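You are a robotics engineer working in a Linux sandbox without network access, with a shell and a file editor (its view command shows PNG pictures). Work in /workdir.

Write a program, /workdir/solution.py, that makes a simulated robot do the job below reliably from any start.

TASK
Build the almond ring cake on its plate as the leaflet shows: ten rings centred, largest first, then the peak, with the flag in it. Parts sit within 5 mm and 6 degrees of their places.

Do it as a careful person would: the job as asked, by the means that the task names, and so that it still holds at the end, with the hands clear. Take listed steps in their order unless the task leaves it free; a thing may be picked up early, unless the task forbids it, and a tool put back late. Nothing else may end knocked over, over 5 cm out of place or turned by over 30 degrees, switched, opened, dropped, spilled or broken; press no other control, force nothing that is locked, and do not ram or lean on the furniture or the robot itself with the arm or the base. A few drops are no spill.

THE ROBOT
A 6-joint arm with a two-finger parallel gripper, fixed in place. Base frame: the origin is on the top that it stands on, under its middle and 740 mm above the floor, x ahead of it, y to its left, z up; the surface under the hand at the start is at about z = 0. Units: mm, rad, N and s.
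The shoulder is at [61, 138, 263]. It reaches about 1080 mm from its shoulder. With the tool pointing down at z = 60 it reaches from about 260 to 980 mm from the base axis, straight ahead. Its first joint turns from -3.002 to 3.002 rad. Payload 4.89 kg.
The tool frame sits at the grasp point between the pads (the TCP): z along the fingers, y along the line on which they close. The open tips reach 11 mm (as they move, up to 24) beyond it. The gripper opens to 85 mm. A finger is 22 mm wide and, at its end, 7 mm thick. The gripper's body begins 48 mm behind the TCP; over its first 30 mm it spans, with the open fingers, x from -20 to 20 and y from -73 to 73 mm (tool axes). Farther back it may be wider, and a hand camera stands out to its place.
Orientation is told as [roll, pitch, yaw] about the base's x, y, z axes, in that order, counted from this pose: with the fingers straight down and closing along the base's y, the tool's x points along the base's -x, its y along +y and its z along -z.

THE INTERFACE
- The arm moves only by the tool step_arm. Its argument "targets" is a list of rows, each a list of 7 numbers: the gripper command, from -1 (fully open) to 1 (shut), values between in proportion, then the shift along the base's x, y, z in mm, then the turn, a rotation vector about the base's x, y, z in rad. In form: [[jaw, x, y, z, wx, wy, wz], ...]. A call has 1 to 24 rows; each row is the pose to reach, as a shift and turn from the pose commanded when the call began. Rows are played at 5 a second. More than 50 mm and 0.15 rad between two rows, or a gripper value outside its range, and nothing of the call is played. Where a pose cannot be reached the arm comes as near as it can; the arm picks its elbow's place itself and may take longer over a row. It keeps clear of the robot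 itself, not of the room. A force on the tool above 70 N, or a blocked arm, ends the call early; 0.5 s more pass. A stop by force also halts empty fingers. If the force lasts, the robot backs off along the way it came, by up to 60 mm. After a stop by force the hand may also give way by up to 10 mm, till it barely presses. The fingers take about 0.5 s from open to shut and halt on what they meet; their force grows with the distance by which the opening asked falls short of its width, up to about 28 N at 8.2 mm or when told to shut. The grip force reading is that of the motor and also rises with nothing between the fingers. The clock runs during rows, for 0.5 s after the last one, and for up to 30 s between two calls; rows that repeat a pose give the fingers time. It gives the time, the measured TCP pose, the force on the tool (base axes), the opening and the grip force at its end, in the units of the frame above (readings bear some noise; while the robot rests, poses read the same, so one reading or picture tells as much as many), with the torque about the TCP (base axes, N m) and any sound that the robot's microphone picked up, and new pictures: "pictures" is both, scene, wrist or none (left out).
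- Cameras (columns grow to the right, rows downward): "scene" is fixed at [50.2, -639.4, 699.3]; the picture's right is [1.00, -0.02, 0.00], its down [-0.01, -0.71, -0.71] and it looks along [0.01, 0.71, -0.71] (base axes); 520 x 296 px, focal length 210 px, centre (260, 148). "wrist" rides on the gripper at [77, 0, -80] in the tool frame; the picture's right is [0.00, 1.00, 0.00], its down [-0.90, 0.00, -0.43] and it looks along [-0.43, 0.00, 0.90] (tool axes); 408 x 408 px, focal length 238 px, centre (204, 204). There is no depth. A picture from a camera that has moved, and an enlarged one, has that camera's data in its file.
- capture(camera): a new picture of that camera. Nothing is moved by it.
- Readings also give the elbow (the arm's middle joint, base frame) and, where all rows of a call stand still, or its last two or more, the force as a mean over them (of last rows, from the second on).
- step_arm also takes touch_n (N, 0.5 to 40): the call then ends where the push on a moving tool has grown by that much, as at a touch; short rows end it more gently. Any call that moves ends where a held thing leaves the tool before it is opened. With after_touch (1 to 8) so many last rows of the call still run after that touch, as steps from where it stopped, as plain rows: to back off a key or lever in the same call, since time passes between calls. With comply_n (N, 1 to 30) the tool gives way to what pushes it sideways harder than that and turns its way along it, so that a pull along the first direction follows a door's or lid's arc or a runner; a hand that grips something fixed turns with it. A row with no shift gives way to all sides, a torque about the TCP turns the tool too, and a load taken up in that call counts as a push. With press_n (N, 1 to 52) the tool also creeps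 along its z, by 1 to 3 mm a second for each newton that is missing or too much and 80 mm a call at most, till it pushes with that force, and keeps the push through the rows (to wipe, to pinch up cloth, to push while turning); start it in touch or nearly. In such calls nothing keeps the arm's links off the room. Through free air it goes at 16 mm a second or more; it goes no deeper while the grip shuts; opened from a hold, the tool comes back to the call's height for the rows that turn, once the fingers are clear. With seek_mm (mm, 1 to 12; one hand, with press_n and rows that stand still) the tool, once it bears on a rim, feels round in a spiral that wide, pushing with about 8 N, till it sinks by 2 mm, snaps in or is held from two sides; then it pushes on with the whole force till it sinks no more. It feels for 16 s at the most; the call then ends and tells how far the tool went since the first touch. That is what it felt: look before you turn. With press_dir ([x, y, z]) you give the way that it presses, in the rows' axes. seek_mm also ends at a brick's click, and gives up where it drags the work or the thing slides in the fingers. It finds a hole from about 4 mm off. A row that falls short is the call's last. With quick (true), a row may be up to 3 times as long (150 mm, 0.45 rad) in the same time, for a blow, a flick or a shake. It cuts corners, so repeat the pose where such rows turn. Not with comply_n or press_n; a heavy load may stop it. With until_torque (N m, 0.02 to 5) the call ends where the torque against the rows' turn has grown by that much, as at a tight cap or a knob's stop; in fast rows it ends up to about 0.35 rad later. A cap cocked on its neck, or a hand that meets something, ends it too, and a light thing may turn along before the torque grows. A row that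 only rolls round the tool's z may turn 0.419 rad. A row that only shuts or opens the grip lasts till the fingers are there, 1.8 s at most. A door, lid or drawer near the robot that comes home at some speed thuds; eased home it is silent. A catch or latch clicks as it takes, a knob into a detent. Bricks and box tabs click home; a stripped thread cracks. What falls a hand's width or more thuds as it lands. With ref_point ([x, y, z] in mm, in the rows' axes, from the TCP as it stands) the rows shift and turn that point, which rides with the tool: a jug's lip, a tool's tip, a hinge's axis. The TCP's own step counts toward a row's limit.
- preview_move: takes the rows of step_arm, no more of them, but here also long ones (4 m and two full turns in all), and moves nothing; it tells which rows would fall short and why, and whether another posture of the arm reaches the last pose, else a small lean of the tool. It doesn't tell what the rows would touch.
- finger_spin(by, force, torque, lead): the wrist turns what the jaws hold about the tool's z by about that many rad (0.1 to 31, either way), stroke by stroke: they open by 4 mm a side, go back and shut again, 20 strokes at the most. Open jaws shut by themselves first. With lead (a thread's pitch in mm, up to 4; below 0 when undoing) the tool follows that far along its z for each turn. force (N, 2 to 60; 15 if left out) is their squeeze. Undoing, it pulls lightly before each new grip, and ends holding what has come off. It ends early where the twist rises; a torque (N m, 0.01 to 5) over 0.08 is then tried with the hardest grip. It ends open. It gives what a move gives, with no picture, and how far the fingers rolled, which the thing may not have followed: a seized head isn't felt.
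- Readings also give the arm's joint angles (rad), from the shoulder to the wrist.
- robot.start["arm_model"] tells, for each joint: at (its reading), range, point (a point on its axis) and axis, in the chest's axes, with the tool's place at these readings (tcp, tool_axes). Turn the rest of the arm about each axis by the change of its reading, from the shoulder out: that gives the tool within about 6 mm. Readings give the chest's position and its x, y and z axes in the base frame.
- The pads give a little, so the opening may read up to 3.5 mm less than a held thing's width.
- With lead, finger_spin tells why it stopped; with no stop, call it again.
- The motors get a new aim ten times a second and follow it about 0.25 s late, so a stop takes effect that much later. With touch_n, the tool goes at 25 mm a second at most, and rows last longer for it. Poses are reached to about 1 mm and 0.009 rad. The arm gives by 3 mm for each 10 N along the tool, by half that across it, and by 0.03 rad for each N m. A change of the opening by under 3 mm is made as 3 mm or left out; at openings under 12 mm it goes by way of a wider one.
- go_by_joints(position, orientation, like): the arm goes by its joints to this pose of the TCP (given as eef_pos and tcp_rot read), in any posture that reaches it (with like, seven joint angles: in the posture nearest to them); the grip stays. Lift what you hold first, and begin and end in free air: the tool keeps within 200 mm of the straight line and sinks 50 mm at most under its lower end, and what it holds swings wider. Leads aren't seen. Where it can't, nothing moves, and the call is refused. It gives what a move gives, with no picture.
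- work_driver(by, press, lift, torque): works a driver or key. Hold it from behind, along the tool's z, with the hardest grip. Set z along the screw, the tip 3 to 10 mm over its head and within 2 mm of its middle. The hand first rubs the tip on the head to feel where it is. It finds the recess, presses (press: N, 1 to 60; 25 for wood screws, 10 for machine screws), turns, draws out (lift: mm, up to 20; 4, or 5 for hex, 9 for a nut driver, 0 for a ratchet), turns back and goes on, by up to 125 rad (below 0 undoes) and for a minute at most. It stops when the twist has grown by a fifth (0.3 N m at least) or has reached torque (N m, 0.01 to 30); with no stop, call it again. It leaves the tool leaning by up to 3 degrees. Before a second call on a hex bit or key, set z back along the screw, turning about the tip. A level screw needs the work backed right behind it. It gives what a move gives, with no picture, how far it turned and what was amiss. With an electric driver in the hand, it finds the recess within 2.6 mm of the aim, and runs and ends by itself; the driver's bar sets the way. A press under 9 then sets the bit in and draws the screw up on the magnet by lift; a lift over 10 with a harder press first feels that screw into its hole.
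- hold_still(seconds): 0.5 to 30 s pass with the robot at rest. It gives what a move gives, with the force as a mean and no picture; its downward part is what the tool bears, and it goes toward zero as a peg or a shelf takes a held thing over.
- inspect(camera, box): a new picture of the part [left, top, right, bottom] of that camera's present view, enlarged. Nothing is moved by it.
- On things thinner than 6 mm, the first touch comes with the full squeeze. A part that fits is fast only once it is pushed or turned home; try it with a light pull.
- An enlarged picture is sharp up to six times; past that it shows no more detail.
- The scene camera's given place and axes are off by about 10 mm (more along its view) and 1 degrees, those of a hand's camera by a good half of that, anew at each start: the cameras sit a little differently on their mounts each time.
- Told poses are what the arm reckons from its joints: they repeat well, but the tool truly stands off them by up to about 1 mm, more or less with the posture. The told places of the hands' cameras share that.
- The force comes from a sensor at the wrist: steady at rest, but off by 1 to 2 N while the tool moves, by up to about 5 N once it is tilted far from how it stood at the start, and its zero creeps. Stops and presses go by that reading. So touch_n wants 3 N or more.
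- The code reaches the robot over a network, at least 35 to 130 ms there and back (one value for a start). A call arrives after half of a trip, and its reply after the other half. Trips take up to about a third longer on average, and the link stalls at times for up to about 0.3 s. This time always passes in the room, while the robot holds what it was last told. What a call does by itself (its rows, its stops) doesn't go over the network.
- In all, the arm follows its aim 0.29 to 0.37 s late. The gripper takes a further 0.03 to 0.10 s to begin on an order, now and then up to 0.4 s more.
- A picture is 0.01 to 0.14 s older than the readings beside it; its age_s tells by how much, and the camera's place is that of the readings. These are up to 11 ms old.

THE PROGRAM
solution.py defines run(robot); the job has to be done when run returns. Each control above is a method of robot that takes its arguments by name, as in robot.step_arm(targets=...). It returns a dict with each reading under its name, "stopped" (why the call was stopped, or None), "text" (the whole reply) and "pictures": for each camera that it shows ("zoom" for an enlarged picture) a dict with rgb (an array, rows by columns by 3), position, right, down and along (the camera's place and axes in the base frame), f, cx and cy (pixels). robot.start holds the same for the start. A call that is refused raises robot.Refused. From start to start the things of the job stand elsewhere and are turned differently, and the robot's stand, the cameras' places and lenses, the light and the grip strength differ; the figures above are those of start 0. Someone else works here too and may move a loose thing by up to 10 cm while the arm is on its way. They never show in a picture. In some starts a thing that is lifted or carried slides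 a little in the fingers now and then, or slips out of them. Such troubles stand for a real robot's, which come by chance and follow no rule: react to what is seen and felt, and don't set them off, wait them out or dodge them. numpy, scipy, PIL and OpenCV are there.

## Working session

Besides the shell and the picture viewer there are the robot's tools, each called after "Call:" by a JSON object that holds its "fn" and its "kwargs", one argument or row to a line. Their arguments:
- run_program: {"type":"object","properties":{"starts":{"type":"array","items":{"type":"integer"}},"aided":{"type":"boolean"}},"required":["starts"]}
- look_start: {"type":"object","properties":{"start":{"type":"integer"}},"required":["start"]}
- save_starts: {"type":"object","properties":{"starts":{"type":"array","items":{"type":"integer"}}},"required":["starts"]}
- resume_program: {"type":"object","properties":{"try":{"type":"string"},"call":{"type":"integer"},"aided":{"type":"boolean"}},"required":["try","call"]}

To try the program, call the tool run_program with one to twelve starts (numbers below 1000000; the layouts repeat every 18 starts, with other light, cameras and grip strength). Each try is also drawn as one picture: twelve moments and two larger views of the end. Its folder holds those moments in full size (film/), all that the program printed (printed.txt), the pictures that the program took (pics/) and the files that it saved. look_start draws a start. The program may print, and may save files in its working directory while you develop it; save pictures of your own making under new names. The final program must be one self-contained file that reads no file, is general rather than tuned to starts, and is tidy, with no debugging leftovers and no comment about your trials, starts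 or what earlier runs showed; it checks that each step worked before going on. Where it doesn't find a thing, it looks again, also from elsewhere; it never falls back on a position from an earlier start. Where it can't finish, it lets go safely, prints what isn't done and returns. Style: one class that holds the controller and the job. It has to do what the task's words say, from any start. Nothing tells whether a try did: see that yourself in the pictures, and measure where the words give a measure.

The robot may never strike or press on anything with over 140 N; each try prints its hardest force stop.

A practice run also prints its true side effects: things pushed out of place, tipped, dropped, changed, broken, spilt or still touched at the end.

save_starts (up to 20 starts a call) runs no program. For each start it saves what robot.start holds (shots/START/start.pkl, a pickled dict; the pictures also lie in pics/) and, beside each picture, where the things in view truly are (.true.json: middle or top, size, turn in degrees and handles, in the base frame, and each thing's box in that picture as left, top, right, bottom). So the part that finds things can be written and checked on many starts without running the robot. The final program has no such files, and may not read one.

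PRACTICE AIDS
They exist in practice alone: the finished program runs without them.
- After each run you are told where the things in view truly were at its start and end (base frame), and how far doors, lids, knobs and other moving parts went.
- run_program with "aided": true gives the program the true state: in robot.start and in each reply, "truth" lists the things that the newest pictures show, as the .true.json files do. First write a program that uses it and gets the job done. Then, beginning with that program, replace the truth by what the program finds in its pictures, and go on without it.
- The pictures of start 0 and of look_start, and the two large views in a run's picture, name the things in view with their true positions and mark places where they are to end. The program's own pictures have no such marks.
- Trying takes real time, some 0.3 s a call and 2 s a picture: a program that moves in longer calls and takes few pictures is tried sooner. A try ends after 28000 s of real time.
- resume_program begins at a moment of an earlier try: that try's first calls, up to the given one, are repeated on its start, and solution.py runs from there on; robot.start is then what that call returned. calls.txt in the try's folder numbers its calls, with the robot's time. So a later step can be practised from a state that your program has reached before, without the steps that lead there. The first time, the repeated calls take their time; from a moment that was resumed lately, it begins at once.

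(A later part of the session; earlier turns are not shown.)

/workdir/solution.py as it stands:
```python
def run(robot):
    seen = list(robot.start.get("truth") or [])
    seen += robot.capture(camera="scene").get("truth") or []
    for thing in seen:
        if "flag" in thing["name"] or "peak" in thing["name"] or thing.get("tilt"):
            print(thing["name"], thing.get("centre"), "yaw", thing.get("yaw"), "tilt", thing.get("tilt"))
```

Call:
{"fn": "resume_program", "kwargs": {
  "try": "runs/070_start1026",
  "call": 338,
  "aided": true
}}

```text
start 1026: the program ran to its end; ended at 714 s after 1 calls; force stops 0; side effects: none; picture: runs/079_start1026/film.png
truly, at the start (base frame, mm): footed cake plate middle [650.0, -73.0, 15.0], turned 145.0 degrees; almond ring middle [408.0, -377.0, 16.0], turned -41.0 degrees; almond ring middle [942.0, 152.0, 16.0], turned 44.0 degrees; almond ring middle [240.0, -252.0, 16.0], turned 47.0 degrees; almond ring middle [555.0, -284.0, 16.0], turned -117.0 degrees; almond ring middle [822.0, 17.0, 16.0], turned 44.0 degrees; almond ring middle [811.0, 315.0, 16.0], turned 44.0 degrees; almond ring middle [774.0, 172.0, 16.0], turned 44.0 degrees; almond ring middle [398.0, -192.0, 16.0], turned -77.0 degrees; almond ring middle [329.0, -86.0, 16.0], turned -51.0 degrees; almond ring middle [725.0, 81.0, 16.0], turned 44.0 degrees; almond peak middle [841.0, 221.0, 21.0], turned -151.0 degrees; cake flag middle [677.0, 128.0, 12.0], turned -127.0 degrees; ring cake leaflet middle [414.0, 235.0, 133.0], turned 37.0 degrees; right cooling board middle [816.0, 164.0, 14.0], turned 44.0 degrees
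truly, at the end (base frame, mm): footed cake plate middle [650.0, -73.0, 15.0], turned 145.0 degrees; almond ring middle [650.0, -73.0, 38.0], turned -21.0 degrees; almond ring middle [650.0, -72.0, 54.0], turned 35.0 degrees; almond ring middle [651.0, -73.0, 70.0], turned 97.0 degrees; almond ring middle [649.0, -72.0, 86.0], turned -89.0 degrees; almond ring middle [650.0, -72.0, 102.0], turned 34.0 degrees; almond ring middle [650.0, -72.0, 118.0], turned 14.0 degrees; almond ring middle [650.0, -72.0, 134.0], turned 24.0 degrees; almond ring middle [651.0, -73.0, 150.0], turned -68.0 degrees; almond ring middle [650.0, -72.0, 166.0], turned -29.0 degrees; almond ring middle [651.0, -73.0, 182.0], turned 35.0 degrees; almond peak middle [651.0, -72.0, 203.0], turned -161.0 degrees; cake flag middle [640.0, -79.0, 229.0], turned -147.0 degrees
almond peak [651.0, -72.0, 203.0] yaw -161.0 tilt 0
cake flag [640.0, -79.0, 229.0] yaw -147.0 tilt 0
almond peak [651.0, -72.0, 203.0] yaw -161.0 tilt 0
cake flag [640.0, -79.0, 229.0] yaw -147.0 tilt 0
```

Call:
{"fn": "resume_program", "kwargs": {
  "try": "runs/070_start1027",
  "call": 363,
  "aided": true
}}

```text
start 1027: the program ran to its end; ended at 756 s after 1 calls; force stops 0; side effects: none; picture: runs/080_start1027/film.png
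truly, at the start (base frame, mm): footed cake plate middle [625.0, -34.0, 15.0], turned -135.0 degrees; almond ring middle [367.0, -422.0, 15.0], turned -46.0 degrees; almond ring middle [945.0, 103.0, 16.0], turned 62.0 degrees; almond ring middle [286.0, -230.0, 16.0], turned 45.0 degrees; almond ring middle [593.0, -239.0, 16.0], turned -52.0 degrees; almond ring middle [825.0, 19.0, 16.0], turned 45.0 degrees; almond ring middle [808.0, 316.0, 16.0], turned 45.0 degrees; almond ring middle [774.0, 174.0, 16.0], turned 45.0 degrees; almond ring middle [434.0, -167.0, 16.0], turned 12.0 degrees; almond ring middle [390.0, -53.0, 16.0], turned -100.0 degrees; almond ring middle [715.0, 108.0, 16.0], turned 164.0 degrees; almond peak middle [711.0, 251.0, 21.0], turned 45.0 degrees; cake flag middle [667.0, 145.0, 12.0], turned 116.0 degrees; ring cake leaflet middle [413.0, 227.0, 133.0], turned 51.0 degrees; left cooling board middle [414.0, -237.0, 4.0], turned 45.0 degrees
truly, at the end (base frame, mm): footed cake plate middle [625.0, -34.0, 15.0], turned -135.0 degrees; almond ring middle [625.0, -34.0, 38.0], turned 3.0 degrees; almond ring middle [625.0, -33.0, 54.0], turned -7.0 degrees; almond ring middle [625.0, -33.0, 70.0], turned 65.0 degrees; almond ring middle [624.0, -33.0, 86.0], turned -33.0 degrees; almond ring middle [626.0, -33.0, 102.0], turned 35.0 degrees; almond ring middle [626.0, -33.0, 118.0], turned 25.0 degrees; almond ring middle [626.0, -32.0, 134.0], turned 25.0 degrees; almond ring middle [625.0, -33.0, 150.0], turned 34.0 degrees; almond ring middle [625.0, -34.0, 166.0], turned -89.0 degrees; almond ring middle [625.0, -32.0, 182.0], turned 154.0 degrees; almond peak middle [625.0, -33.0, 203.0], turned 14.0 degrees; cake flag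 middle [611.0, -35.0, 229.0], turned -171.0 degrees; ring cake leaflet middle [414.0, 228.0, 133.0], turned 52.0 degrees
almond peak [625.0, -33.0, 203.0] yaw 14.0 tilt 0
cake flag [611.0, -35.0, 229.0] yaw -171.0 tilt 0
almond peak [625.0, -33.0, 203.0] yaw 14.0 tilt 0
cake flag [611.0, -35.0, 229.0] yaw -171.0 tilt 0
```

```bash
cd /workdir && cp dev/final_v2.py solution.py && md5sum solution.py runs/069_start10*/solution.py runs/070_start10*/solution.py | awk '{print $1}' | sort | uniq -c && python -c "import solution; print(solution.run, solution.CakeBuilder)" && wc -l solution.py && tail -3 solution.py
echo; for k in "slipped out" "has slid" "has moved" "fingers missed" "in the way" "Not done" "Stopped"; do echo "$k: $(cat runs/069_start*/printed.txt runs/070_start*/printed.txt | grep -c "$k") times in $(grep -l "$k" runs/069_start*/printed.txt runs/070_start*/printed.txt | wc -l) tries"; done
```

```text
     21 bcdca7bdba6b0277984036a7d290a366
<function run at 0x7f60c0888f40> <class 'solution.CakeBuilder'>
1590 solution.py

def run(robot):
    CakeBuilder(robot).work()

slipped out: 11 times in 9 tries
has slid: 12 times in 10 tries
has moved: 4 times in 4 tries
fingers missed: 2 times in 2 tries
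in the way: 1 times in 1 tries
Not done: 0 times in 0 tries
Stopped: 0 times in 0 tries
```

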